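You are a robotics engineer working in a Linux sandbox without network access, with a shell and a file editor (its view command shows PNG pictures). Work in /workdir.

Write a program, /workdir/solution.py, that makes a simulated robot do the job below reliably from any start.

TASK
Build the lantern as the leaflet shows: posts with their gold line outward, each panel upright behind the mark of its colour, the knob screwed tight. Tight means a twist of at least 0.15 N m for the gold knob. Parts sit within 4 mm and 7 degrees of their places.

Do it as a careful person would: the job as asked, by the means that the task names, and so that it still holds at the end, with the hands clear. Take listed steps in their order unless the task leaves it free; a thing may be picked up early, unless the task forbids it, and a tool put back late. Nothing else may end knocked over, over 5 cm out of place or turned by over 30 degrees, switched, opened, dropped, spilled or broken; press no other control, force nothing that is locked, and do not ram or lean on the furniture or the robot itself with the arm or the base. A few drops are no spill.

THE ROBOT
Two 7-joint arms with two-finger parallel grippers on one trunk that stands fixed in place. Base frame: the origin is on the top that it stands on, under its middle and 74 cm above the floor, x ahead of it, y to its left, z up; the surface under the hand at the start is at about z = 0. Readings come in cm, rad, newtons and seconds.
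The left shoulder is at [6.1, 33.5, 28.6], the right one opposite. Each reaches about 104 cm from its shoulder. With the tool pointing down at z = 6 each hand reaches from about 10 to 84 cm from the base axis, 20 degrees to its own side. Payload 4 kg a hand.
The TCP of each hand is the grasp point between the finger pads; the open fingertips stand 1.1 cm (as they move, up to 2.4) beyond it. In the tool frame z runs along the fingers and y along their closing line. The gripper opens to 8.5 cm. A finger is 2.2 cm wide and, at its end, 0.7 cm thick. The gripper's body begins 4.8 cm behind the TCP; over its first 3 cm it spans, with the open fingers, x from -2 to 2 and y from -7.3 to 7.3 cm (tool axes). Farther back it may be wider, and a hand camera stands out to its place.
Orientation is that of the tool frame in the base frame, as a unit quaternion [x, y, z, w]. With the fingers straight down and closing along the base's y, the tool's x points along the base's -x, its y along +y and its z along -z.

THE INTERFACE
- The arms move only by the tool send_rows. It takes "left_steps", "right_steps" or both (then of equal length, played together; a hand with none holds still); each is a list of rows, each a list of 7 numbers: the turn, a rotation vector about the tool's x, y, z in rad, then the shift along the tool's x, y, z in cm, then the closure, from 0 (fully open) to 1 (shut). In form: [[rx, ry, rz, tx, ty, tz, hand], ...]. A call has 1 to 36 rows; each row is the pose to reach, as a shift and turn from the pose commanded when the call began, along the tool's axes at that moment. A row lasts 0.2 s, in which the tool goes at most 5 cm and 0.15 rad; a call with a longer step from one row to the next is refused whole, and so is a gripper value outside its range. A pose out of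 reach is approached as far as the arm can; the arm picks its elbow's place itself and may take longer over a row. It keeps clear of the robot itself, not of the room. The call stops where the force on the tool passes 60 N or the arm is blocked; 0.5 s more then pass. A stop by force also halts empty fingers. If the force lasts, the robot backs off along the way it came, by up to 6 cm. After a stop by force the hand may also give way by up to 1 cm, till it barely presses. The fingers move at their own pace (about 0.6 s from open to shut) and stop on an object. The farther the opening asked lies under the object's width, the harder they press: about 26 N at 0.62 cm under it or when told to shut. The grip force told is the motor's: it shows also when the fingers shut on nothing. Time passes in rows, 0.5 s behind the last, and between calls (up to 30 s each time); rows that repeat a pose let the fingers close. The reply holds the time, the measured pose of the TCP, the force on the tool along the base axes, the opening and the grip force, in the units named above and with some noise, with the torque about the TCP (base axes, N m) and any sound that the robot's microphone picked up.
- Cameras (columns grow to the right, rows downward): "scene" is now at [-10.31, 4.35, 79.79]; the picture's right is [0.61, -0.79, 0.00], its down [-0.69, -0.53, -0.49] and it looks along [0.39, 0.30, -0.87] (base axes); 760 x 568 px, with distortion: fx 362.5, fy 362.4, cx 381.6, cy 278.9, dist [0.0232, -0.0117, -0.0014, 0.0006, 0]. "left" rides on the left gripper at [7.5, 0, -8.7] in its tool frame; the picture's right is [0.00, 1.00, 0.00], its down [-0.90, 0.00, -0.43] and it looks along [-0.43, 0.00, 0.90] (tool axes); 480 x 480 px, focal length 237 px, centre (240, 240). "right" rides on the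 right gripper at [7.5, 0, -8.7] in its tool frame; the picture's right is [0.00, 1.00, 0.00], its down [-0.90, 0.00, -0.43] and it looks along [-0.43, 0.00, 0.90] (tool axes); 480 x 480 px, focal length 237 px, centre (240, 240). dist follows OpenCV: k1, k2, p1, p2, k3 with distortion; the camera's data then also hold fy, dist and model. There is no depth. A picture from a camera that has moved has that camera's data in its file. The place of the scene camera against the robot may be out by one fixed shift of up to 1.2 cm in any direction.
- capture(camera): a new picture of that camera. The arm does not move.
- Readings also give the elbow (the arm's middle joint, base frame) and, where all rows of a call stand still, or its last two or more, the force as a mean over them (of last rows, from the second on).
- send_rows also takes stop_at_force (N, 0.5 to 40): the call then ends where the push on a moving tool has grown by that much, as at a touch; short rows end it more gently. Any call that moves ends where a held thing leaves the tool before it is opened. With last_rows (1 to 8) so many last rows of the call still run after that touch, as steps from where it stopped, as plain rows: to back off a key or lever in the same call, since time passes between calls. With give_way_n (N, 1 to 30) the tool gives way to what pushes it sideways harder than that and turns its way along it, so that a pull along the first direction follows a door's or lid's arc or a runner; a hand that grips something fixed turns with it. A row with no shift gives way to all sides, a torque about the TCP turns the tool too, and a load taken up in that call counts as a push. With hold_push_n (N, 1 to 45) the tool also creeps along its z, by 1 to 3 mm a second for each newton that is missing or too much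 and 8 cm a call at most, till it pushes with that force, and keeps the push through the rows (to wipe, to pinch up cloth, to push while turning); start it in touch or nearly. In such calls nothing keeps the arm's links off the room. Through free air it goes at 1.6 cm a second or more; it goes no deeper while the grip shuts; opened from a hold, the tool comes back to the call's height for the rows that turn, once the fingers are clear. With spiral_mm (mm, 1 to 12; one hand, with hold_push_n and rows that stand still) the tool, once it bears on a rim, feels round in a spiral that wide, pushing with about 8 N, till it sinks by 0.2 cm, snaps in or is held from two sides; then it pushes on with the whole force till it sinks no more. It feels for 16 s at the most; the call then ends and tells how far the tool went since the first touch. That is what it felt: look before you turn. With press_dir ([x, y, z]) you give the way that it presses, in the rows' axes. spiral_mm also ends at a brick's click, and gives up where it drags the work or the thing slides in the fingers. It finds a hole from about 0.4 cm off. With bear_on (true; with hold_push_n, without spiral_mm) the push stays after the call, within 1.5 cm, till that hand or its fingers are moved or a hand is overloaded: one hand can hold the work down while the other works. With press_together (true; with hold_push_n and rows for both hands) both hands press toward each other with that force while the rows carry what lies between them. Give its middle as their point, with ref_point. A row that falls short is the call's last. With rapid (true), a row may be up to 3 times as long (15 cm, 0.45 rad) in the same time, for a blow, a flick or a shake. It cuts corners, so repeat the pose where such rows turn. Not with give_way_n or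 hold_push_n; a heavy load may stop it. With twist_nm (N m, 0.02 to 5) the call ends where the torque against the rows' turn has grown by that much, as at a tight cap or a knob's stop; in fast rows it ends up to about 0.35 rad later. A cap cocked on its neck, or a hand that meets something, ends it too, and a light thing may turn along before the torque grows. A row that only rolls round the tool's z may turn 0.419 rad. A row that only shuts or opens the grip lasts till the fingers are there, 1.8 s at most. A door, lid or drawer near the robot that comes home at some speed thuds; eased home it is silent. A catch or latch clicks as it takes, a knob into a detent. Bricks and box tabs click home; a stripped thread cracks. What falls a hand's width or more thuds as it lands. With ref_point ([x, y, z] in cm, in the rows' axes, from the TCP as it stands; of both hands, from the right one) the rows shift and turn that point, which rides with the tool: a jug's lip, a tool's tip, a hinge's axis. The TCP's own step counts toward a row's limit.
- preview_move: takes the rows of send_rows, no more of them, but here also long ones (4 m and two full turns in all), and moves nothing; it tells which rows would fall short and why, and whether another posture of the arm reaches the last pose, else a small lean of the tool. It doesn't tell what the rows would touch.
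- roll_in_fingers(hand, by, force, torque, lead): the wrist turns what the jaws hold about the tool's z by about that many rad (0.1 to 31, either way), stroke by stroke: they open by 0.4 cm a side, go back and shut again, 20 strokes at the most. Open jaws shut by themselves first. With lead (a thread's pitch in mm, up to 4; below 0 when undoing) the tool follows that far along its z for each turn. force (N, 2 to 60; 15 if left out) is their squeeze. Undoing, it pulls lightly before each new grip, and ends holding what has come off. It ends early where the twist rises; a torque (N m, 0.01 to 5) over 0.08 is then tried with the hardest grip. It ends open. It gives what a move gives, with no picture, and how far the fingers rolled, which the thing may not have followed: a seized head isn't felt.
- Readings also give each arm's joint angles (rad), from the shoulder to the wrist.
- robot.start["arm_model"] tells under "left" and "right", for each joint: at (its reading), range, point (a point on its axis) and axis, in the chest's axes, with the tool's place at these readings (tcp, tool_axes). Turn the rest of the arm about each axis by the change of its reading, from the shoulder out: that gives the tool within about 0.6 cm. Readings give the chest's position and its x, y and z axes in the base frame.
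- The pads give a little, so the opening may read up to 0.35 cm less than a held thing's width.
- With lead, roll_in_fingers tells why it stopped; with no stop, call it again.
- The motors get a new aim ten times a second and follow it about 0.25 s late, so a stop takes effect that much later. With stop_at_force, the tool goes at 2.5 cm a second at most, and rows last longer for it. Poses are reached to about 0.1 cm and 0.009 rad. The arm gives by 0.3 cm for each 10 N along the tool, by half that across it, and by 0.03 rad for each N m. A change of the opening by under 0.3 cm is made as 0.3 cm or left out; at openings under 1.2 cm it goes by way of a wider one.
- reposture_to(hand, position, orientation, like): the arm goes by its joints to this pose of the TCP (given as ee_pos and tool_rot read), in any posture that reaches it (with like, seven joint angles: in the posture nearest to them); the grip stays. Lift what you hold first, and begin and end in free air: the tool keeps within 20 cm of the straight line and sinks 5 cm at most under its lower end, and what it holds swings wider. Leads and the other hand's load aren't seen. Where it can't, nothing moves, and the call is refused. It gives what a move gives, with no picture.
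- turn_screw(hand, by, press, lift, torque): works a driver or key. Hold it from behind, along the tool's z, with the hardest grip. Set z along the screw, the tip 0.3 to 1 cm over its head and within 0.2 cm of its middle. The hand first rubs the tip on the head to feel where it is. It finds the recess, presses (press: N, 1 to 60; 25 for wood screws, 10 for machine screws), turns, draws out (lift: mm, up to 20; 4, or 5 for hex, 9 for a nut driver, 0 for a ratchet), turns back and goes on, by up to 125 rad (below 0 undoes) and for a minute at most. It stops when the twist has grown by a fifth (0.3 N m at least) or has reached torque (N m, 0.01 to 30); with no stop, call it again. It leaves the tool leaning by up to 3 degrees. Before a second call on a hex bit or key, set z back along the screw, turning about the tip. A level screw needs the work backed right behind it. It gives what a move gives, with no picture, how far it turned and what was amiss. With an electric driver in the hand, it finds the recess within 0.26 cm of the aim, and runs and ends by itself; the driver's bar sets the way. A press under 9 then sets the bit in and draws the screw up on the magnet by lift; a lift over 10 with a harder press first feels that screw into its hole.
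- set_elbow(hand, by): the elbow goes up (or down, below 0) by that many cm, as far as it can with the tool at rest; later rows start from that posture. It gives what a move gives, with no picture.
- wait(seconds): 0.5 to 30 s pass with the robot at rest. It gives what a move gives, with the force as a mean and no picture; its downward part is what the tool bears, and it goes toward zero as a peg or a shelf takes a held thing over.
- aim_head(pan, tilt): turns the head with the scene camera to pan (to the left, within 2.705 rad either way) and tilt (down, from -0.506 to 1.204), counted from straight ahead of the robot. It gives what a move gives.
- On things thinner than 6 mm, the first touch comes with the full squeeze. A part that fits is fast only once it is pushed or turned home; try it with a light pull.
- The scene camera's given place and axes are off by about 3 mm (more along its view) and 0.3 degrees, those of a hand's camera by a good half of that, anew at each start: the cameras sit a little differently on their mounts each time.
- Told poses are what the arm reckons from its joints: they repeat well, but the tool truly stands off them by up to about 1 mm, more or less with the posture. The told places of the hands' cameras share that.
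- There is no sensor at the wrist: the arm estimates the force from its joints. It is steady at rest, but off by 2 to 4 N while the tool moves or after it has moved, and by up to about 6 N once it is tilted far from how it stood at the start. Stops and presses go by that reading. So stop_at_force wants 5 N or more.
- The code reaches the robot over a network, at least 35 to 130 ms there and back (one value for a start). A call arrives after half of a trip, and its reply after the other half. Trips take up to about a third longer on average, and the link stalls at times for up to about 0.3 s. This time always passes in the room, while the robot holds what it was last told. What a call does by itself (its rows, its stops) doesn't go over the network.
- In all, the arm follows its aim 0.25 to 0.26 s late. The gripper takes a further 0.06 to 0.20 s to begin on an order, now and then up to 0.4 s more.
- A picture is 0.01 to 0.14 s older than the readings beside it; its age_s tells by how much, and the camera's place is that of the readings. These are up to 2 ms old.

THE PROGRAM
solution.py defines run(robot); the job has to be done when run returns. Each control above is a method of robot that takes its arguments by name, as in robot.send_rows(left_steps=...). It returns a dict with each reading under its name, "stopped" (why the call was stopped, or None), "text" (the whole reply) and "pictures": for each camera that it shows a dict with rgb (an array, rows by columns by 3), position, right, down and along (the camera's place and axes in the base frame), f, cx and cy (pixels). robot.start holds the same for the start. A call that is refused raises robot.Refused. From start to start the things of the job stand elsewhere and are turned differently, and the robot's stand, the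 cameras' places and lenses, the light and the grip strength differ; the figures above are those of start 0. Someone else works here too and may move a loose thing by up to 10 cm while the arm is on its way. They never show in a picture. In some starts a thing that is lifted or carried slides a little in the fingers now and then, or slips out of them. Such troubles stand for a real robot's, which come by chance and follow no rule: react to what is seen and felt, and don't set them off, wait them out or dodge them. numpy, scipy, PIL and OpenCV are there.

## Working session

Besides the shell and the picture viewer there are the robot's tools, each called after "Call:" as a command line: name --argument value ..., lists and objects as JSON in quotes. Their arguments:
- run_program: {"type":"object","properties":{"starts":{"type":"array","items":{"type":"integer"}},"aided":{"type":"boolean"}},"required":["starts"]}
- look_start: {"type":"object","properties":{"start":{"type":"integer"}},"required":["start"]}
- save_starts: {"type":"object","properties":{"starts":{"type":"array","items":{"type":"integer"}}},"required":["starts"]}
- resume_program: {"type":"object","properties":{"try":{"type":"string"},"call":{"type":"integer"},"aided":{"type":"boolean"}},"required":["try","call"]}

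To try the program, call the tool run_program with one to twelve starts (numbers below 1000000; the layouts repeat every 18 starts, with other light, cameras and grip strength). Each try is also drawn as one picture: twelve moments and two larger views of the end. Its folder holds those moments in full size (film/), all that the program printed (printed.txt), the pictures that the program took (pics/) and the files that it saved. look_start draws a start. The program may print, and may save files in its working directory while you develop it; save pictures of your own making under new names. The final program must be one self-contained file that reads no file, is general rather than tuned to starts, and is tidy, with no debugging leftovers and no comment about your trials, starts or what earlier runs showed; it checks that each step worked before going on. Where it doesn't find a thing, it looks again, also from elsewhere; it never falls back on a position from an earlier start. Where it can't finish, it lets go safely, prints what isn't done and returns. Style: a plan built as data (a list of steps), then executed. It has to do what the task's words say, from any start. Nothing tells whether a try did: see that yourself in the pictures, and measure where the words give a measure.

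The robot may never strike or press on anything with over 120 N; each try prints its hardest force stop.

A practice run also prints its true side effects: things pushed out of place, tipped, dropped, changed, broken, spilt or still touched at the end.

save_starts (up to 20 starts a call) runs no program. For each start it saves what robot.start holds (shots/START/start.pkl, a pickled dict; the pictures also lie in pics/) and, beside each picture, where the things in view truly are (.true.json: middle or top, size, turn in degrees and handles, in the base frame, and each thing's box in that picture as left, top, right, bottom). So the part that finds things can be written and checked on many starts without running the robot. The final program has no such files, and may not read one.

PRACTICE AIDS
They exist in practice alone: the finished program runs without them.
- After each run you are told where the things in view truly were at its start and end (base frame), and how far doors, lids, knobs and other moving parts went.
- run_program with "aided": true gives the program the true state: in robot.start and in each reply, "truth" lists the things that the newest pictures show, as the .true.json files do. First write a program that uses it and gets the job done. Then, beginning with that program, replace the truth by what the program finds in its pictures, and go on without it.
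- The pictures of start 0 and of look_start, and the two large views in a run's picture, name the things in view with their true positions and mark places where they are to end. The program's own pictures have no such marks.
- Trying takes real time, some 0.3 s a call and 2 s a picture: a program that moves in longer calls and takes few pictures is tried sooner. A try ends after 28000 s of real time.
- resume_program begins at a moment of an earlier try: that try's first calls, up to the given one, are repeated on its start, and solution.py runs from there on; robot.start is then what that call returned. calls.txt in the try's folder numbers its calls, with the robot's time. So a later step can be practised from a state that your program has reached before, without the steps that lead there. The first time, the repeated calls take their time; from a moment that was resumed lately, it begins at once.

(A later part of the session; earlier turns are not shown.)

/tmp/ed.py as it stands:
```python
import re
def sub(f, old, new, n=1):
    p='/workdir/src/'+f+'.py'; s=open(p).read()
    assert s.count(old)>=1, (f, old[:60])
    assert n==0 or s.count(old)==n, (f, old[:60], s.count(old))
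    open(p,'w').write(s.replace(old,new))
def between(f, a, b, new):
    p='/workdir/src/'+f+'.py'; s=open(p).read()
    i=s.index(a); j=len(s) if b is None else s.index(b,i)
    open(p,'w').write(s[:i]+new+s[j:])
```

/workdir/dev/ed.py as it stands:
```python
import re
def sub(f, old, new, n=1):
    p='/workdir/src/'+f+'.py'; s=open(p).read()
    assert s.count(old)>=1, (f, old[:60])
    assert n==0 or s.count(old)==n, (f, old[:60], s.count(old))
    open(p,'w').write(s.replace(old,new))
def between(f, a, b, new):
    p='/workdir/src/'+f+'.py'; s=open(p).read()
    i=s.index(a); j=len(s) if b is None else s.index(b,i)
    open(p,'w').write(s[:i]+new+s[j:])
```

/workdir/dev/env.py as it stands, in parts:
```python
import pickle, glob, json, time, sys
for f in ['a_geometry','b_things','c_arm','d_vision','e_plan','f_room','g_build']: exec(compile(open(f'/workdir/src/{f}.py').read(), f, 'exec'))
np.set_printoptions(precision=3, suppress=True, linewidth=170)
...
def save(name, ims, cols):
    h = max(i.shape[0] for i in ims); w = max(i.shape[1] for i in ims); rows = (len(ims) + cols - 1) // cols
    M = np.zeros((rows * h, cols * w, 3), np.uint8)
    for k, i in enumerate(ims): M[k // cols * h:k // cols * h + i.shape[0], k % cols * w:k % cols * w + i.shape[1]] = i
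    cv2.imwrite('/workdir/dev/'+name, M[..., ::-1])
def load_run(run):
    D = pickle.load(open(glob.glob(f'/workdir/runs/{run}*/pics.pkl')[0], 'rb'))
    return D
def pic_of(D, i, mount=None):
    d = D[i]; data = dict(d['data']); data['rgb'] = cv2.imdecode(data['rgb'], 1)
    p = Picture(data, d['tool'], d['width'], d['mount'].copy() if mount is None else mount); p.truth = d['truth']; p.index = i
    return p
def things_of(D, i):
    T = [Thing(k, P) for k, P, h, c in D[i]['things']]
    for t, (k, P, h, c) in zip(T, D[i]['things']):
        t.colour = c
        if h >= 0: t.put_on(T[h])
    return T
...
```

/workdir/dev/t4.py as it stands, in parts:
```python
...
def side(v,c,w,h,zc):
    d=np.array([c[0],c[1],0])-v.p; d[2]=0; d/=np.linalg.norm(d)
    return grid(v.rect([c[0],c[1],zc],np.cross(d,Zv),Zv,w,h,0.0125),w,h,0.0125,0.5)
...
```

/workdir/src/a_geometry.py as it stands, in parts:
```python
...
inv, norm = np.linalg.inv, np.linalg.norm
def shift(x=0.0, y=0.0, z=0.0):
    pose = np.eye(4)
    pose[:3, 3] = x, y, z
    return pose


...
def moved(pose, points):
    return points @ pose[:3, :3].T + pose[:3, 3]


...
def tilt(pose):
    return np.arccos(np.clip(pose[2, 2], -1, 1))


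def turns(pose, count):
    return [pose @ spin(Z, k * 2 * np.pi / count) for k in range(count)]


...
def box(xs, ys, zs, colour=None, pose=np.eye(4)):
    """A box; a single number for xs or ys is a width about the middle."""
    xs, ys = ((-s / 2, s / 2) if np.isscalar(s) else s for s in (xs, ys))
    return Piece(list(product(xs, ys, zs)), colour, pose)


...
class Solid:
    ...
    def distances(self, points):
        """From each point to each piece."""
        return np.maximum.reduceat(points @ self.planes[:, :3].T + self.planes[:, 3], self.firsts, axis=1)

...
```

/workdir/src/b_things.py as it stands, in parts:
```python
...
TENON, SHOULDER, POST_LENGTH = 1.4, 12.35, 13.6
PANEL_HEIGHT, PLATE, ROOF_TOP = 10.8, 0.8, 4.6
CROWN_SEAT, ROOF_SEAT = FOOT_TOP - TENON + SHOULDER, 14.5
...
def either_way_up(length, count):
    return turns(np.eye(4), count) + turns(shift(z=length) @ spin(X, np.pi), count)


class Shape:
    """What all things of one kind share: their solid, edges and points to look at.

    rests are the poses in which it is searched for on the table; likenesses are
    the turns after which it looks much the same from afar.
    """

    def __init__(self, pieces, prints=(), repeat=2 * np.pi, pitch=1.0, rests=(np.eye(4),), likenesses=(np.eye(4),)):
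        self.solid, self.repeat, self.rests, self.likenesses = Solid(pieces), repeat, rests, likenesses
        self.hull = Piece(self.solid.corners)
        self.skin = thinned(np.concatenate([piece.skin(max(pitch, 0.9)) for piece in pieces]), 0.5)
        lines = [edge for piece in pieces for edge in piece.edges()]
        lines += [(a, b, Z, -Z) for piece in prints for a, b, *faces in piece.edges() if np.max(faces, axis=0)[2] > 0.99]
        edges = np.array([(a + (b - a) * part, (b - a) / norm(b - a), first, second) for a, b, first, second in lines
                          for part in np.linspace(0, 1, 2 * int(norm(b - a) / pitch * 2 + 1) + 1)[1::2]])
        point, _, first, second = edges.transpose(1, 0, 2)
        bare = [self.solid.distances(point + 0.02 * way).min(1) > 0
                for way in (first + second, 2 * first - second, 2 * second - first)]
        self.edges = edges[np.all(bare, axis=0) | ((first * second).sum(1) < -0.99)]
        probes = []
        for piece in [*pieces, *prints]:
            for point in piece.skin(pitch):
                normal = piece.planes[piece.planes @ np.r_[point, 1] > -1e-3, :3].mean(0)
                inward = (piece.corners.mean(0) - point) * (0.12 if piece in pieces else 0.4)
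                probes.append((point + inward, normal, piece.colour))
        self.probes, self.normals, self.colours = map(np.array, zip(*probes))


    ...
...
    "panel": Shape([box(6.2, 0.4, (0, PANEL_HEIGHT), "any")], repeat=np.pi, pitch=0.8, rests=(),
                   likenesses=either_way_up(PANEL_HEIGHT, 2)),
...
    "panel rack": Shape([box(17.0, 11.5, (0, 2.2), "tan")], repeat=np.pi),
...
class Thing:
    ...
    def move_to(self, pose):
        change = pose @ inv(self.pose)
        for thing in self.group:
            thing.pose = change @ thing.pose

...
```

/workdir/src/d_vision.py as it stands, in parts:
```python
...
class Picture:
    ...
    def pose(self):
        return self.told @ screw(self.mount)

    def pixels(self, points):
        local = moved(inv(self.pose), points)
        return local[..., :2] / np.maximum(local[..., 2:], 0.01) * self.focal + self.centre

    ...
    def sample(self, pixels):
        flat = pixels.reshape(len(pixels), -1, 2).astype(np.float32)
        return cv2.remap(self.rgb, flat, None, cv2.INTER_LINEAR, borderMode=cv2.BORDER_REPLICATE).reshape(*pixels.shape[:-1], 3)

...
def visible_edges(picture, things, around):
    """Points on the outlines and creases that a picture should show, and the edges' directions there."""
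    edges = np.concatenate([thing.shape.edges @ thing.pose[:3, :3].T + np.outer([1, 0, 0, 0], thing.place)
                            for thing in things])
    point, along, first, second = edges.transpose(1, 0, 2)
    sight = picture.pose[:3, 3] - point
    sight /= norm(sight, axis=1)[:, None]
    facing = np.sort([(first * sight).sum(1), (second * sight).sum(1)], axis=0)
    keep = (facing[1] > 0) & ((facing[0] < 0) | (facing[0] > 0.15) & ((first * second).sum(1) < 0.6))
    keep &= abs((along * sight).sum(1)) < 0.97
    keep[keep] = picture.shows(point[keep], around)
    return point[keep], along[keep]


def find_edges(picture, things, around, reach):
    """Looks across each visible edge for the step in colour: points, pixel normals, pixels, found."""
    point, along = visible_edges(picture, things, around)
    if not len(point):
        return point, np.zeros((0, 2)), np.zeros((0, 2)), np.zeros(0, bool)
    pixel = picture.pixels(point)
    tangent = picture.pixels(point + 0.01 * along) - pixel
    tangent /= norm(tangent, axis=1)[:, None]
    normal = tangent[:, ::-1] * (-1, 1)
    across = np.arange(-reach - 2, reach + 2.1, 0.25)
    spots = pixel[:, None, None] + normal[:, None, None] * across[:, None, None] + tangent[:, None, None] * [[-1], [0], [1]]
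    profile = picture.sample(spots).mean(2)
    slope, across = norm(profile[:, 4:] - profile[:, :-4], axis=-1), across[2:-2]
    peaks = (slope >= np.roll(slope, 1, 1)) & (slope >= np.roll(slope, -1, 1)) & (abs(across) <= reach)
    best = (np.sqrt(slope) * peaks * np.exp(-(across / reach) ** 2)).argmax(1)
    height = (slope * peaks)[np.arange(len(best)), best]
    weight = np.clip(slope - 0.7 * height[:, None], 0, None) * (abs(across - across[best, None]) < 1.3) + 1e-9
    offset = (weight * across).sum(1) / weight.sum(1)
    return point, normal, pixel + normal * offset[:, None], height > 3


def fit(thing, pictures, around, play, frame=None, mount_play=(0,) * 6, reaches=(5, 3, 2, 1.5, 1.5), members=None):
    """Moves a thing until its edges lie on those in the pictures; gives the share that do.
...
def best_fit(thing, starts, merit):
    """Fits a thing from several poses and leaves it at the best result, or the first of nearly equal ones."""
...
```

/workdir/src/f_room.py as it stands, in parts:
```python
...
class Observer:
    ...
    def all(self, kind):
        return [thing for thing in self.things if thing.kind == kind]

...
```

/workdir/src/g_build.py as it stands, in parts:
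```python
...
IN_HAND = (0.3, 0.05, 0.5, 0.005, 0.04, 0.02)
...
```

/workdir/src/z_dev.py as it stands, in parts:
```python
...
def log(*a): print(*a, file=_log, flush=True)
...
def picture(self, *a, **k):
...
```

View /workdir/dev/o.png

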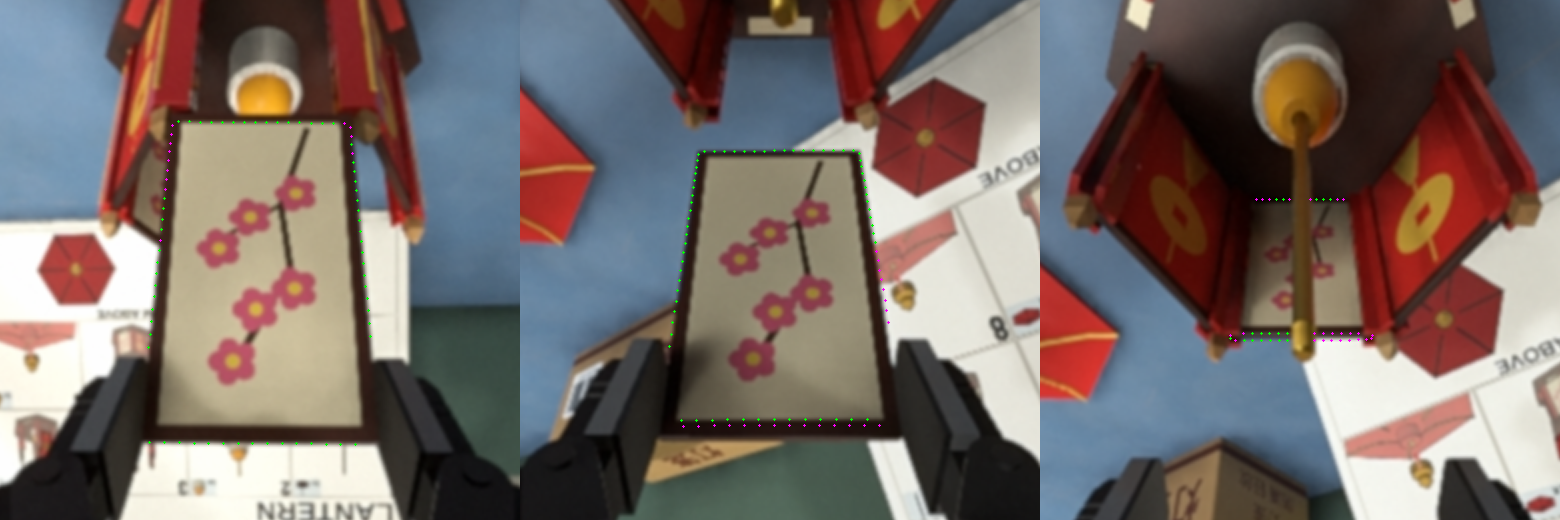

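```bash
cd /workdir; cat > /tmp/e5.py <<'EOF'
exec(open('/workdir/dev/ed.py').read())
between('b_things','        lines = [edge for piece','        probes = []','''        lines = [(a, b, first, second, (first + second) * framed) for piece in pieces for a, b, first, second in piece.edges()]
        for piece in prints:
            face = piece.planes[(piece.planes[:, :3] @ np.linalg.svd(piece.corners - piece.corners.mean(0))[2][2]).argmax(), :3]
            face = face * np.sign(face @ (piece.corners.mean(0) - pieces[0].corners.mean(0)))
            lines += [(a, b, face, -face, (face - first - second) * framed) for a, b, first, second in piece.edges()
                      if max(first @ face, second @ face) > 0.99]
        edges = np.array([(a + (b - a) * part, (b - a) / norm(b - a), *rest) for a, b, *rest in lines
                          for part in np.linspace(0, 1, 2 * int(norm(b - a) / pitch * 2 + 1) + 1)[1::2]])
        point, _, first, second, _ = edges.transpose(1, 0, 2)
        bare = [self.solid.distances(point + 0.02 * way).min(1) > 0
                for way in (first + second, 2 * first - second, 2 * second - first)]
        self.edges = edges[np.all(bare, axis=0) | ((first * second).sum(1) < -0.99)]
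''')
sub('b_things','''            face = piece.planes[(piece.planes[:, :3] @ np.linalg.svd(piece.corners - piece.corners.mean(0))[2][2]).argmax(), :3]
            face = face * np.sign(face @ (piece.corners.mean(0) - pieces[0].corners.mean(0)))
''','''            face = pieces[0].planes[(pieces[0].planes @ np.r_[piece.corners.mean(0), 1]).argmax(), :3]
''')
sub('b_things','likenesses=(np.eye(4),)):','likenesses=(np.eye(4),), framed=False):')
sub('b_things','''    the turns after which it looks much the same from afar.
''','''    the turns after which it looks much the same from afar. A framed thing is darker
    than its prints and its surroundings, so that each edge has a known bright side.
''')
sub('b_things','''Shape([box(6.2, 0.4, (0, PANEL_HEIGHT), "any")], repeat=np.pi, pitch=0.8, rests=(),
                   likenesses=either_way_up(PANEL_HEIGHT, 2)),''','''Shape([box(6.2, 0.4, (0, PANEL_HEIGHT), "any")],
                   [box(6.2 - 2 * FRAME, (0.18, 0.2), (FRAME, PANEL_HEIGHT - FRAME), "any", side) for side in turns(np.eye(4), 2)],
                   np.pi, 0.8, rests=(), likenesses=either_way_up(PANEL_HEIGHT, 2), framed=True),''')
sub('b_things','PANEL_HEIGHT, PLATE, ROOF_TOP = 10.8, 0.8, 4.6','PANEL_HEIGHT, FRAME, PLATE, ROOF_TOP = 10.8, 0.35, 0.8, 4.6')
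sub('d_vision','np.outer([1, 0, 0, 0], thing.place)','np.outer([1, 0, 0, 0, 0], thing.place)')
sub('d_vision','point, along, first, second = edges','point, along, first, second, bright = edges')
sub('d_vision',"((first * second).sum(1) < 0.6))","((first * second).sum(1) < 0.6) & ~bright.any(1))")
sub('d_vision','return point[keep], along[keep]','return point[keep], along[keep], bright[keep]')
sub('d_vision',"and the edges' directions there.","with the edges' directions and bright sides.")
sub('d_vision','point, along = visible_edges','point, along, bright = visible_edges')
sub('d_vision','''    slope, across = norm(profile[:, 4:] - profile[:, :-4], axis=-1), across[2:-2]
''','''    rise, across = profile[:, 4:] - profile[:, :-4], across[2:-2]
    lighter = ((picture.pixels(point + 0.01 * bright) - pixel) * normal).sum(1)
    slope = norm(rise, axis=-1) * (rise.sum(2) * lighter[:, None] >= 0)
''')
EOF
python /tmp/e5.py; cat > dev/t18.py <<'EOF'
exec(open('/workdir/dev/env.py').read())
def err(part,p):
    c=[t for t in p.truth if t['name'].endswith(part.kind)]; t=min(c,key=lambda t:norm(part.middle-t['centre'])); return np.r_[t['centre']-part.middle,t['tilt']-np.degrees(tilt(part.pose))]
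S=[]
for f in sorted(glob.glob('/workdir/runs/022_*')):
    D=load_run(f.split('/')[-1]); calls=[int(l.split('#')[1]) for l in open(f+'/log.txt') if l.startswith('LOWER')]
    for i,d in enumerate(D):
        if d['load'] is None or d['call']-1 not in calls: continue
        T=things_of(D,i); part=T[d['load']]
        if part.kind=='panel': S.append((part,part.pose,pic_of(D,i),d['tool']))
for fx,fz in ((.3,.3),(.35,.35),(.4,.4),(.35,.3),(.3,.35),(.35,.4),(.3,.4)):
    sh=Shape([box(6.2, 0.4, (0, PANEL_HEIGHT), "any")],[box(6.2 - 2 * fx, (0.18, 0.2), (fz, PANEL_HEIGHT - fz), "any", side) for side in turns(np.eye(4), 2)],np.pi, 0.8, framed=True); R=[]
    for part,P0,p,tool in S:
        part.shape=sh; part.move_to(P0)
        s=best_fit(part,[shift(z=-k)@P0 for k in (0,.4,.8)],lambda:fit(part,[p],[part],IN_HAND,tool,reaches=(8,5,3,2,1.5))); R.append(np.r_[s,err(part,p)])
    R=np.array(R); print(fx,fz,len(R),'mean',R.mean(0),'sd',R.std(0),'max',abs(R).max(0))
ims=[]
for part,P0,p,tool in S:
    g=moved(part.pose,np.array([[(x,.2,z) for x in np.arange(-3.1,3.1,.025)] for z in np.arange(10.8,0,-.025)]))
    if moved(inv(part.pose),p.pose[:3,3])[1]<0: g=moved(part.pose,np.array([[(-x,-.2,z) for x in np.arange(-3.1,3.1,.025)] for z in np.arange(10.8,0,-.025)]))
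    if moved(inv(part.pose),p.pose[:3,3])[2]<15: ims.append(p.sample(p.pixels(g)).astype(np.uint8))
save('o.png',ims[:6],6)
EOF
python dev/t18.py
```

```text
0.3 0.3 17 mean [ 0.596 -0.047 -0.023  0.315  1.042] sd [0.055 0.186 0.208 0.293 0.724] max [0.683 0.36  0.517 1.017 2.683]
0.35 0.35 17 mean [ 0.702 -0.063 -0.01   0.236  0.933] sd [0.081 0.138 0.143 0.229 0.768] max [0.788 0.294 0.334 0.684 2.809]
0.4 0.4 17 mean [ 0.848 -0.045 -0.008  0.153  0.457] sd [0.098 0.087 0.082 0.193 0.422] max [0.972 0.194 0.162 0.556 1.15 ]
0.35 0.3 17 mean [ 0.719 -0.062 -0.021  0.229  0.969] sd [0.083 0.143 0.158 0.19  0.718] max [0.839 0.313 0.361 0.652 2.618]
0.3 0.35 17 mean [ 0.587 -0.064 -0.021  0.314  0.996] sd [0.046 0.169 0.191 0.293 0.743] max [0.692 0.351 0.478 1.032 2.293]
0.35 0.4 17 mean [ 0.717 -0.051 -0.005  0.243  0.708] sd [0.08  0.131 0.136 0.233 0.651] max [0.845 0.244 0.298 0.734 1.664]
0.3 0.4 17 mean [ 0.595 -0.041 -0.013  0.304  0.983] sd [0.053 0.171 0.188 0.331 0.782] max [0.683 0.322 0.493 1.038 2.512]
```

View /workdir/dev/o.png

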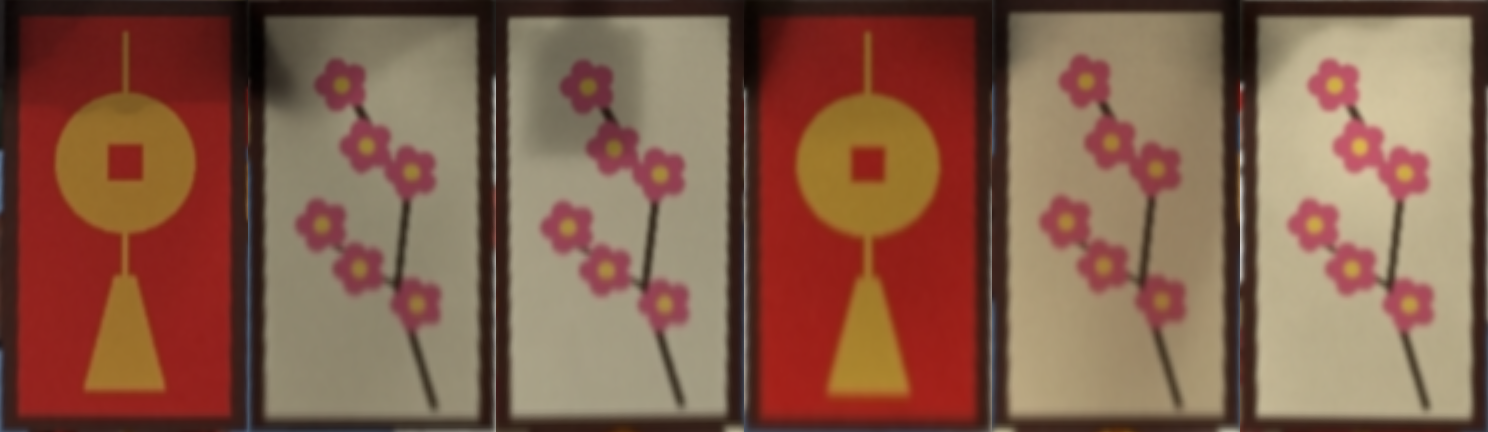

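```bash
cd /workdir; sed -i 's/for fx,fz in (.*):$/for fx,fz in ((.42,.42),(.45,.45),(.42,.36),(.45,.4),(.48,.48),(.42,.48)):/' dev/t18.py; python dev/t18.py; echo; grep -n "" runs/022_start21/log.txt | sed -n '/ASSEMBLE.*post/,$p' | cut -c1-180 | grep -v "fit roof\|fit crown\|panel rack\|fit knob\|fit foot" | head -48
```

```text
0.42 0.42 17 mean [ 0.858 -0.035 -0.008  0.109  0.516] sd [0.091 0.065 0.053 0.191 0.403] max [0.971 0.148 0.117 0.518 1.226]
0.45 0.45 17 mean [ 0.789 -0.024 -0.012  0.073  0.927] sd [0.102 0.035 0.052 0.179 0.487] max [0.959 0.073 0.134 0.423 1.96 ]
0.42 0.36 17 mean [ 0.825 -0.037 -0.008  0.134  0.687] sd [0.079 0.066 0.055 0.177 0.372] max [0.897 0.152 0.12  0.519 1.271]
0.45 0.4 17 mean [ 0.818 -0.02  -0.013  0.052  0.794] sd [0.097 0.034 0.051 0.181 0.582] max [0.973 0.07  0.149 0.431 1.677]
0.48 0.48 17 mean [ 0.671 -0.022 -0.005  0.076  1.601] sd [0.101 0.043 0.092 0.155 1.185] max [0.833 0.092 0.227 0.433 5.583]
0.42 0.48 17 mean [ 0.814 -0.035 -0.009  0.136  0.754] sd [0.091 0.065 0.057 0.189 0.367] max [0.966 0.15  0.119 0.514 1.679]

86:ASSEMBLE #71 post
87: moves post ['2.9@-18', '2.9@-10', '3.0@-18', '3.2@-18', '3.3@-18', '3.4@-10'] q [-0.79 0.62 0.00 1.64 -0.02 0.57 0.06] [-0.15 0.44 0.00 2.00 0.50 0.67 -1.68] 2.8s
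88:  fit post rack [25, 26] s0.56 d [0.06 -0.04 0.00] [0 0 3] z 0.00 
89:  fit post [25, 26] s0.32 d [-0.02 0.02 -0.00] [0 0 -1] z 0.90 T [1.76 1.39 -0.10] yaw -0.7 tilt 0/0
90:   #85 send t200 [47.49 73.97 13.31] e [-0.02 -0.04 0.04] F [2 3 2] w 0.0 stopped in row 3 (left hand): the held thing left the tool; the commanded pose is now the measured one
91:  TROUBLE assemble the part slipped out of the fingers
92:RECOVER #85
96:  fit post rack [32, 33] s0.68 d [-0.08 -0.23 0.00] [0 0 -3] z 0.00 
99:ASSEMBLE #102 post
100: moves post ['3.0@-10', '3.4@-18', '3.5@-10', '3.6@-18', '3.7@-10', '3.7@-18'] q [-0.69 0.69 0.00 1.44 0.01 0.84 -0.05] [-0.49 0.53 0.00 1.76 -0.17 0.96 2.30] 1.8s
101:  fit post rack [35, 36] s0.59 d [0.02 0.09 0.00] [0 0 3] z 0.00 
102:  fit post [35, 36] s0.25 d [-0.06 -0.19 -0.00] [0 0 -4] z 0.90 T [1.66 1.31 -0.10] yaw -179.8 tilt 0/0
103:   #114 send t257 [51.05 70.49 13.87] e [-0.00 -0.03 -0.03] F [0 2 1] w 0.0 stopped in row 3 (left hand): the held thing left the tool; the commanded pose is now the measured o
104:  TROUBLE assemble the part slipped out of the fingers
105:RECOVER #114
109:  fit post rack [42, 43] s0.68 d [-0.02 -0.11 0.00] [0 0 -2] z 0.00 
112:ASSEMBLE #132 post
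113: moves post ['3.1@-18', '3.5@-18', '3.6@-18', '3.8@0', '3.9@-18', '4.0@-18'] q [-0.69 0.63 0.00 1.63 0.02 0.57 -0.06] [-0.56 0.61 0.00 1.68 -0.27 1.07 2.42] 1.6s
114:  fit post rack [45, 46] s0.54 d [0.02 0.09 0.00] [0 0 2] z 0.00 
115:  fit post [45, 46] s0.18 d [-0.01 0.01 -0.00] [0 0 1] z 0.90 T [3.24 1.38 0.00] yaw 179.1 tilt 15/0
116:  TROUBLE assemble the fingers did not close on the post as expected
117:RECOVER #145
121:  fit post rack [52, 53] s0.68 d [-0.03 -0.05 0.00] [0 0 -5] z 0.00 
124:ASSEMBLE #163 post
125: moves post ['3.2@-18', '3.4@-10', '3.7@-10', '3.8@-18', '3.9@-18', '4.2@-18'] q [-0.70 0.73 0.00 1.40 0.02 0.70 -0.05] [-0.24 0.84 0.00 1.17 0.25 1.34 -2.33] 1.5s
126:  fit post rack [55, 56] s0.59 d [0.03 -0.03 0.00] [0 0 -0] z 0.00 
127:  fit post [55, 56] s0.31 d [0.12 0.02 -0.00] [0 0 4] z 0.90 T [1.55 1.08 -0.10] yaw 179.8 tilt 0/0
128:   #174 send t373 [55.52 74.41 15.74] e [0.40 0.09 1.77] F [1 2 1] w 3.01 TOUCH
129:  TROUBLE assemble the hand met something on its way
130:RECOVER #174
134:  fit post rack [62, 63] s0.63 d [-0.04 -0.02 0.00] [0 0 -1] z 0.00 
137:ASSEMBLE #192 post
138: moves post ['3.7@0', '4.2@-25', '4.5@-10', '4.7@-25', '4.8@-10', '5.5@-10'] q [-0.69 0.81 0.00 1.19 -0.00 1.14 -0.03] [-0.17 0.61 0.00 1.60 -0.00 0.93 -0.23] 1.1s
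139:  fit post rack [64, 65] s0.48 d [0.05 -0.10 0.00] [0 0 2] z 0.00 
140:  fit post [64, 65] s0.17 d [0.03 -0.03 -0.00] [0 0 -0] z 0.90 T [3.43 1.08 0.00] yaw 178.4 tilt 18/0
141:  TROUBLE assemble the fingers did not close on the post as expected
142:RECOVER #202
146:  fit post rack [71, 72] s0.65 d [-0.07 0.15 0.00] [0 0 -5] z 0.00 
149:ASSEMBLE #220 post
150: moves post ['3.1@-18', '3.2@-18', '3.3@0', '3.6@-18', '3.6@-18', '3.8@-18'] q [-0.79 0.63 0.00 1.63 -0.03 0.57 0.07] [-0.15 0.44 0.00 2.00 0.50 0.67 -1.69] 0.6s
151:  fit post rack [74, 75] s0.56 d [0.11 0.15 0.00] [0 0 8] z 0.00 
152:  fit post [74, 75] s0.23 d [-0.02 -0.01 -0.00] [0 0 -0] z 0.90 T [3.50 1.37 0.00] yaw -2.7 tilt 18/0
153:  TROUBLE assemble the fingers did not close on the post as expected
154:GIVE_UP #234
155:END mount [ 0.024  0.204 -0.047 -0.     0.001  0.   ] cpu 45 wall 261
```

```bash
cd /workdir; ls; ls src dev; wc -l src/*.py; ls runs | tail -20
```

```text
dev
pics
runs
shots
solution.py
src
start0
dev:
a.png
b.png
base.py
build.sh
cal0.pkl
cal12.pkl
crop.py
ed.py
env.py
exp_survey.py
keep.pkl
kin.py
lows.py
m1.png
m2.png
mont.py
o.png
o1.txt
o2.txt
patch.py
patch_knob.py
sim.py
sim2.py
src_ctx4
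stops.py
t1.py
t10.py
t11.py
t12.py
t13.py
t14.py
t15.py
t16.py
t17.py
t18.py
t2.py
t3.py
t4.py
t5.py
t6.py
t7.py
t8.py
t9.py
vis.py

src:
a_geometry.py
b_things.py
c_arm.py
d_vision.py
e_plan.py
f_room.py
g_build.py
z_dev.py
  197 src/a_geometry.py
  127 src/b_things.py
  150 src/c_arm.py
  317 src/d_vision.py
  195 src/e_plan.py
  299 src/f_room.py
  415 src/g_build.py
   94 src/z_dev.py
 1794 total
020_start7
020_start9
021_start1
021_start10
021_start11
021_start13
021_start14
021_start15
021_start16
021_start2
021_start4
021_start5
021_start6
021_start8
022_start18
022_start21
022_start23
022_start25
022_start29
022_start35
```

```bash
cd /workdir; cat src/a_geometry.py src/b_things.py
```

```text
"""Builds the six-sided lantern with the left arm and its hand camera.

Lengths are in cm and angles in rad; poses are 4 x 4 matrices in the base frame.
Every thing is a set of convex pieces, which serve to find it in pictures and to
keep the arm clear of it.
"""
from collections import namedtuple
from contextlib import suppress
from copy import copy
from functools import lru_cache
from itertools import combinations, product

import cv2
import numpy as np
from scipy.optimize import linear_sum_assignment
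from scipy.sparse.csgraph import dijkstra
from scipy.spatial import ConvexHull, cKDTree
from scipy.spatial.transform import Rotation


class Trouble(Exception):
    """A step did not work out as planned."""


class NoWay(Trouble):
    """The arm can't get somewhere; nothing has moved."""


class Slipped(Trouble):
    """The held part has left the fingers."""


# ---------------------------------------------------------------- geometry

X, Y, Z = np.eye(3)
DEG = np.pi / 180
SIXTH = np.pi / 3
inv, norm = np.linalg.inv, np.linalg.norm


def shift(x=0.0, y=0.0, z=0.0):
    pose = np.eye(4)
    pose[:3, 3] = x, y, z
    return pose


def spin(axis, angle=1.0):
    pose = np.eye(4)
    pose[:3, :3] = cv2.Rodrigues(np.asarray(axis, float) * angle)[0]
    return pose


def screw(six):
    """The pose for a shift and a rotation vector."""
    return shift(*six[:3]) @ spin(six[3:])


def unscrew(pose):
    return np.r_[pose[:3, 3], Rotation.from_matrix(pose[:3, :3]).as_rotvec()]


def moved(pose, points):
    return points @ pose[:3, :3].T + pose[:3, 3]


def thinned(points, pitch):
    return points[np.unique(np.round(points / pitch), axis=0, return_index=True)[1]]


def heading(pose):
    return np.arctan2(pose[1, 0], pose[0, 0])


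def tilt(pose):
    return np.arccos(np.clip(pose[2, 2], -1, 1))


def turns(pose, count):
    return [pose @ spin(Z, k * 2 * np.pi / count) for k in range(count)]


def pointing_down(yaw, lean):
    """A tool that points down; a lean above 0 puts its camera on the under side."""
    return spin(Z, yaw) @ spin(Y, np.pi - lean)


class Piece:
    """A convex solid of one colour."""

    def __init__(self, points, colour=None, pose=np.eye(4)):
        points = moved(pose, np.array(points, float))
        hull = ConvexHull(points)
        self.colour = colour
        self.corners = points[hull.vertices]
        self.triangles = points[hull.simplices]
        self.planes = hull.equations[np.unique(hull.equations.round(3) + 0.0, axis=0, return_index=True)[1]]

    def edges(self):
        """Each edge's two ends and the normals of its two faces."""
        on = abs(self.corners @ self.planes[:, :3].T + self.planes[:, 3]) < 2e-3
        for i, j in combinations(range(len(on)), 2):
            faces = self.planes[on[i] & on[j], :3]
            if len(faces) == 2:
                yield self.corners[i], self.corners[j], faces[0], faces[1]

    def skin(self, pitch):
        """Points all over the surface, about pitch apart."""
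        points = []
        for a, b, c in self.triangles:
            n = int(np.ceil(max(norm(b - a), norm(c - a), norm(c - b)) / pitch))
            u, v = (np.array([(i, j) for i in range(n + 1) for j in range(n + 1 - i)]) / n).T
            points.append(a + u[:, None] * (b - a) + v[:, None] * (c - a))
        return thinned(np.concatenate([self.corners] + points), pitch / 1.3)


def box(xs, ys, zs, colour=None, pose=np.eye(4)):
    """A box; a single number for xs or ys is a width about the middle."""
    xs, ys = ((-s / 2, s / 2) if np.isscalar(s) else s for s in (xs, ys))
    return Piece(list(product(xs, ys, zs)), colour, pose)


def lathe(sides, profile, colour=None, pose=np.eye(4)):
    """A many-sided solid from (radius, height) pairs, with a corner on the x axis."""
    angles = np.arange(sides) * 2 * np.pi / sides
    return Piece([(r * np.cos(a), r * np.sin(a), z) for r, z in profile for a in angles], colour, pose)


def rounded(sides, profile, colour):
    """A many-sided solid with a face across the x axis."""
    return lathe(sides, profile, colour, spin(Z, np.pi / sides))


class Solid:
    """Several convex pieces, for quick tests on many points."""

    def __init__(self, pieces):
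        self.pieces = pieces
        self.planes = np.concatenate([p.planes for p in pieces])
        self.firsts = np.cumsum([0] + [len(p.planes) for p in pieces[:-1]])
        self.corners = np.concatenate([p.corners for p in pieces])
        self.first_corners = np.cumsum([0] + [len(p.corners) for p in pieces[:-1]])
        self.low, self.high = self.corners.min(0), self.corners.max(0)
        self.middle = (self.low + self.high) / 2
        self.radius = norm(self.corners - self.middle, axis=1).max()

    def distances(self, points):
        """From each point to each piece."""
        return np.maximum.reduceat(points @ self.planes[:, :3].T + self.planes[:, 3], self.firsts, axis=1)

    def hides(self, points, eye, slack=0.03):
        """Which points lie behind the solid as seen from the eye."""
        rays = points - eye
        height = self.planes[:, :3] @ eye + self.planes[:, 3] + slack
        rate = rays @ self.planes[:, :3].T
        cross = -height / np.where(abs(rate) < 1e-9, 1e-9, rate)
        enter = np.maximum.reduceat(np.where(rate <= -1e-9, cross, 0), self.firsts, axis=1)
        leave = np.minimum.reduceat(np.where(rate > -1e-9, cross, 1), self.firsts, axis=1)
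        return (np.maximum(enter, 0) < np.minimum(leave, 1)).any(1)


# ---------------------------------------------------------------- the hand

OPEN = 8.5


def linkage(width):
    """The angle of the finger links and the place (y, z) of a fingertip's pivot."""
    angle = np.arccos((width / 2 - 0.57) / np.hypot(3.7, 4.4)) - np.arctan2(4.4, 3.7)
    return angle, np.array([width / 2 + 0.75, -7.75 + 3.7 * np.sin(angle) + 4.4 * np.cos(angle)])


def fingertip(width):
    """How far the fingertips stand beyond the TCP."""
    return linkage(width)[1][1] + 4.45


@lru_cache(None)
def hand(width):
    """The gripper, its camera and the wrist in the tool frame."""
    angle, pivot = linkage(width)
    driver, spring = np.array([3.06, -8.35]), np.array([1.32, -7.75])
    knuckle = driver + 3.17 * np.array([np.cos(angle - 0.12), np.sin(angle - 0.12)])
    coupler = pivot + (1.8, -0.65)
    ring = np.array([(np.cos(a), np.sin(a)) for a in np.arange(8) * np.pi / 4])
    pad = [(width / 2 + y, pivot[1] + z) for y, z in ((0, 0.6), (0, 4.45), (0.7, 4.45), (1.35, 1.4))]
    outlines = [(1.1, pad),
                (1.35, [*(pivot + 0.6 * ring), *(coupler + 0.6 * ring), pad[3]]),
                (1.95, [*(pivot + 0.55 * ring), *(spring + 0.55 * ring)]),
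                (1.4, [*(driver + 0.8 * ring), *(knuckle + 0.8 * ring), *(coupler + 0.6 * ring)])]
    fingers = [Piece([(x, side * y, z) for y, z in outline for x in (-half, half)])
               for half, outline in outlines for side in (-1, 1)]
    return Solid(fingers + [box(4.0, 4.6, (-8, -4.8)),
                            lathe(12, [(2.2, -6.5), (3.9, -9.5), (3.9, -14.2)]),
                            box((-5.7, 0), 5.0, (-13, -8)),
                            box((0, 10.0), 4.8, (-12.5, -8)),
                            box((0, 8.5), 10.0, (-19.5, -14.5)),
                            lathe(10, [(5.0, -14.2), (5.0, -32)])])
# ---------------------------------------------------------------- the things

FOOT_TOP, ROD_TOP, RING = 2.0, 19.7, 7.2
TENON, SHOULDER, POST_LENGTH = 1.4, 12.35, 13.6
PANEL_HEIGHT, FRAME, PLATE, ROOF_TOP = 10.8, 0.35, 0.8, 4.6
CROWN_SEAT, ROOF_SEAT = FOOT_TOP - TENON + SHOULDER, 14.5
KNOB_SEAT = ROOF_SEAT + ROOF_TOP
CORNERS = [spin(Z, k * SIXTH) @ shift(RING) for k in range(6)]
SIDES = [spin(Z, (k + 0.5) * SIXTH) for k in range(6)]
POST_RACK = (9.5, 15.9, 2.4)
POST_SLOTS = [shift(x, y, 0.9) for x, y in product((-2.5, 2.5), (-5.5, 0, 5.5))]
PANEL_SLOTS = [shift(x, y, 0.6) for x, y in product((-4.2, 4.2), (-4.0, 0, 4.0))]
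# Spots (x, z) on a panel's face that are redder (1) or less red (-1) than its ground: blossoms or a coin.
PANEL_PRINTS = {"cream": (1, [(-1.0, 8.5), (-0.2, 7.1), (0.9, 6.3), (-1.3, 5.0), (-0.4, 4.2), (1.1, 3.1)]),
                "red": (-1, [(-1.1, 7.0), (1.1, 7.0), (-0.8, 7.8), (0.8, 7.8)])}


def post_pieces():
    body = (TENON, SHOULDER)
    core = [(0.61, 0), (0.234, 0.655), (-0.684, 0.125), (-0.684, -0.125), (0.234, -0.655)]
    pieces = [Piece([(x, y, z) for x, y in core for z in body], "red"),
              box(1.08, 1.08, (0, TENON), "tan"),
              rounded(4, [(0.495, SHOULDER), (0.495, POST_LENGTH - 0.4), (0.18, POST_LENGTH)], "tan")]
    for side, rail in product((-1, 1), ((0.28, 0.53), (-0.53, -0.28))):
        pieces.append(box((0.3, 0.96), rail, body, "red", spin(Z, side * 2 * SIXTH)))
    return pieces


def either_way_up(length, count):
    return turns(np.eye(4), count) + turns(shift(z=length) @ spin(X, np.pi), count)


class Shape:
    """What all things of one kind share: their solid, edges and points to look at.

    rests are the poses in which it is searched for on the table; likenesses are
    the turns after which it looks much the same from afar. A framed thing is darker
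    than its prints and its surroundings, so that each edge has a known bright side.
    """

    def __init__(self, pieces, prints=(), repeat=2 * np.pi, pitch=1.0, rests=(np.eye(4),), likenesses=(np.eye(4),), framed=False):
        self.solid, self.repeat, self.rests, self.likenesses = Solid(pieces), repeat, rests, likenesses
        self.hull = Piece(self.solid.corners)
        self.skin = thinned(np.concatenate([piece.skin(max(pitch, 0.9)) for piece in pieces]), 0.5)
        lines = [(a, b, first, second, (first + second) * framed) for piece in pieces for a, b, first, second in piece.edges()]
        for piece in prints:
            face = pieces[0].planes[(pieces[0].planes @ np.r_[piece.corners.mean(0), 1]).argmax(), :3]
            lines += [(a, b, face, -face, (face - first - second) * framed) for a, b, first, second in piece.edges()
                      if max(first @ face, second @ face) > 0.99]
        edges = np.array([(a + (b - a) * part, (b - a) / norm(b - a), *rest) for a, b, *rest in lines
                          for part in np.linspace(0, 1, 2 * int(norm(b - a) / pitch * 2 + 1) + 1)[1::2]])
        point, _, first, second, _ = edges.transpose(1, 0, 2)
        bare = [self.solid.distances(point + 0.02 * way).min(1) > 0
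                for way in (first + second, 2 * first - second, 2 * second - first)]
        self.edges = edges[np.all(bare, axis=0) | ((first * second).sum(1) < -0.99)]
        probes = []
        for piece in [*pieces, *prints]:
            for point in piece.skin(pitch):
                normal = piece.planes[piece.planes @ np.r_[point, 1] > -1e-3, :3].mean(0)
                inward = (piece.corners.mean(0) - point) * (0.12 if piece in pieces else 0.4)
                probes.append((point + inward, normal, piece.colour))
        self.probes, self.normals, self.colours = map(np.array, zip(*probes))


SHAPES = {
    "foot": Shape([lathe(6, [(9.2, 0), (9.2, FOOT_TOP)], "brown"), lathe(8, [(0.3, FOOT_TOP), (0.3, ROD_TOP)], "any")],
                  [box(1.2, 1.2, (FOOT_TOP - 0.02, FOOT_TOP), "any", corner) for corner in CORNERS]
                  + [box((6.8, 7.68), 3.68, (FOOT_TOP - 0.02, FOOT_TOP), "mark", side) for side in SIDES], SIXTH),
    "crown": Shape([lathe(6, [(9.0, 0), (9.0, PLATE)], "brown"), lathe(6, [(2.0, PLATE), (2.0, 2.55), (1.72, 2.8)], "brown")],
                   [box(0.86, 0.86, (PLATE - 0.02, PLATE), "brown", corner) for corner in CORNERS], SIXTH),
    "roof": Shape([lathe(6, [(10.0, 0), (10.0, 0.8), (2.4, 3.2)], "red"), rounded(20, [(1.46, 3.2), (1.46, ROOF_TOP)], "red")],
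                  repeat=SIXTH),
    "lamp": Shape([rounded(24, [(2.02, 0), (2.02, 2.8)], "white"), rounded(24, [(1.62, 2.8), (1.45, 4.2), (0.87, 4.8)], "gold")],
                  repeat=0, pitch=0.7),
    "knob": Shape([rounded(20, [(1.28, 0), (1.37, 0.12), (1.37, 1.35), (0.6, 1.8)], "gold"),
                   rounded(20, [(0.6, 1.8), (0.88, 2.28), (0.85, 2.72), (0.15, 3.3)], "gold")],
                  repeat=0, pitch=0.6, rests=(np.eye(4), shift(-1, 0, 1.33) @ spin(Y, np.pi / 2))),
    "post": Shape(post_pieces(), pitch=0.6, rests=(), likenesses=either_way_up(POST_LENGTH, 12)),
    "panel": Shape([box(6.2, 0.4, (0, PANEL_HEIGHT), "any")],
                   [box(6.2 - 2 * FRAME, (0.18, 0.2), (FRAME, PANEL_HEIGHT - FRAME), "any", side) for side in turns(np.eye(4), 2)],
                   np.pi, 0.8, rests=(), likenesses=either_way_up(PANEL_HEIGHT, 2), framed=True),
    "post rack": Shape([box(*POST_RACK[:2], (0, POST_RACK[2]), "tan")], repeat=np.pi),
    "panel rack": Shape([box(17.0, 11.5, (0, 2.2), "tan")], repeat=np.pi),
    "carton": Shape([box(22.0, 15.0, (0, 12.0), "tan")], repeat=np.pi, pitch=2.5),
    "leaflet": Shape([Piece([(x, y, z) for x, z in ((7, 0), (-7, 0), (-7, 26.6)) for y in (-21, 21)], "white")], pitch=2.5),
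}


class Thing:
    """One thing in the room; it moves with its holder, if it has one."""

    def __init__(self, kind, pose, holder=None):
        self.kind, self.shape, self.pose = kind, SHAPES[kind], pose
        self.holder, self.load, self.colour = None, [], None
        self.put_on(holder)

    def put_on(self, holder):
        if self.holder:
            self.holder.load.remove(self)
        if holder:
            holder.load.append(self)
        self.holder = holder

    @property
    def group(self):
        return [self, *self.load]

    @property
    def place(self):
        return self.pose[:3, 3]

    @property
    def middle(self):
        return moved(self.pose, self.shape.solid.middle)

    def move_to(self, pose):
        change = pose @ inv(self.pose)
        for thing in self.group:
            thing.pose = change @ thing.pose

    def laid_flat(self, faces):
        """The nearest pose in which it lies on the table on one of some planes of its hull."""
        face = faces[(faces[:, :3] @ self.pose[2, :3]).argmin()]
        normal = self.pose[:3, :3] @ face[:3]
        axis = np.cross(Z, normal)
        pose = shift(*self.middle) @ spin(axis / max(norm(axis), 1e-9), np.arccos(min(-normal[2], 1))) @ shift(*-self.middle) @ self.pose
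        return shift(z=-face[3] - pose[2, 3]) @ pose
```

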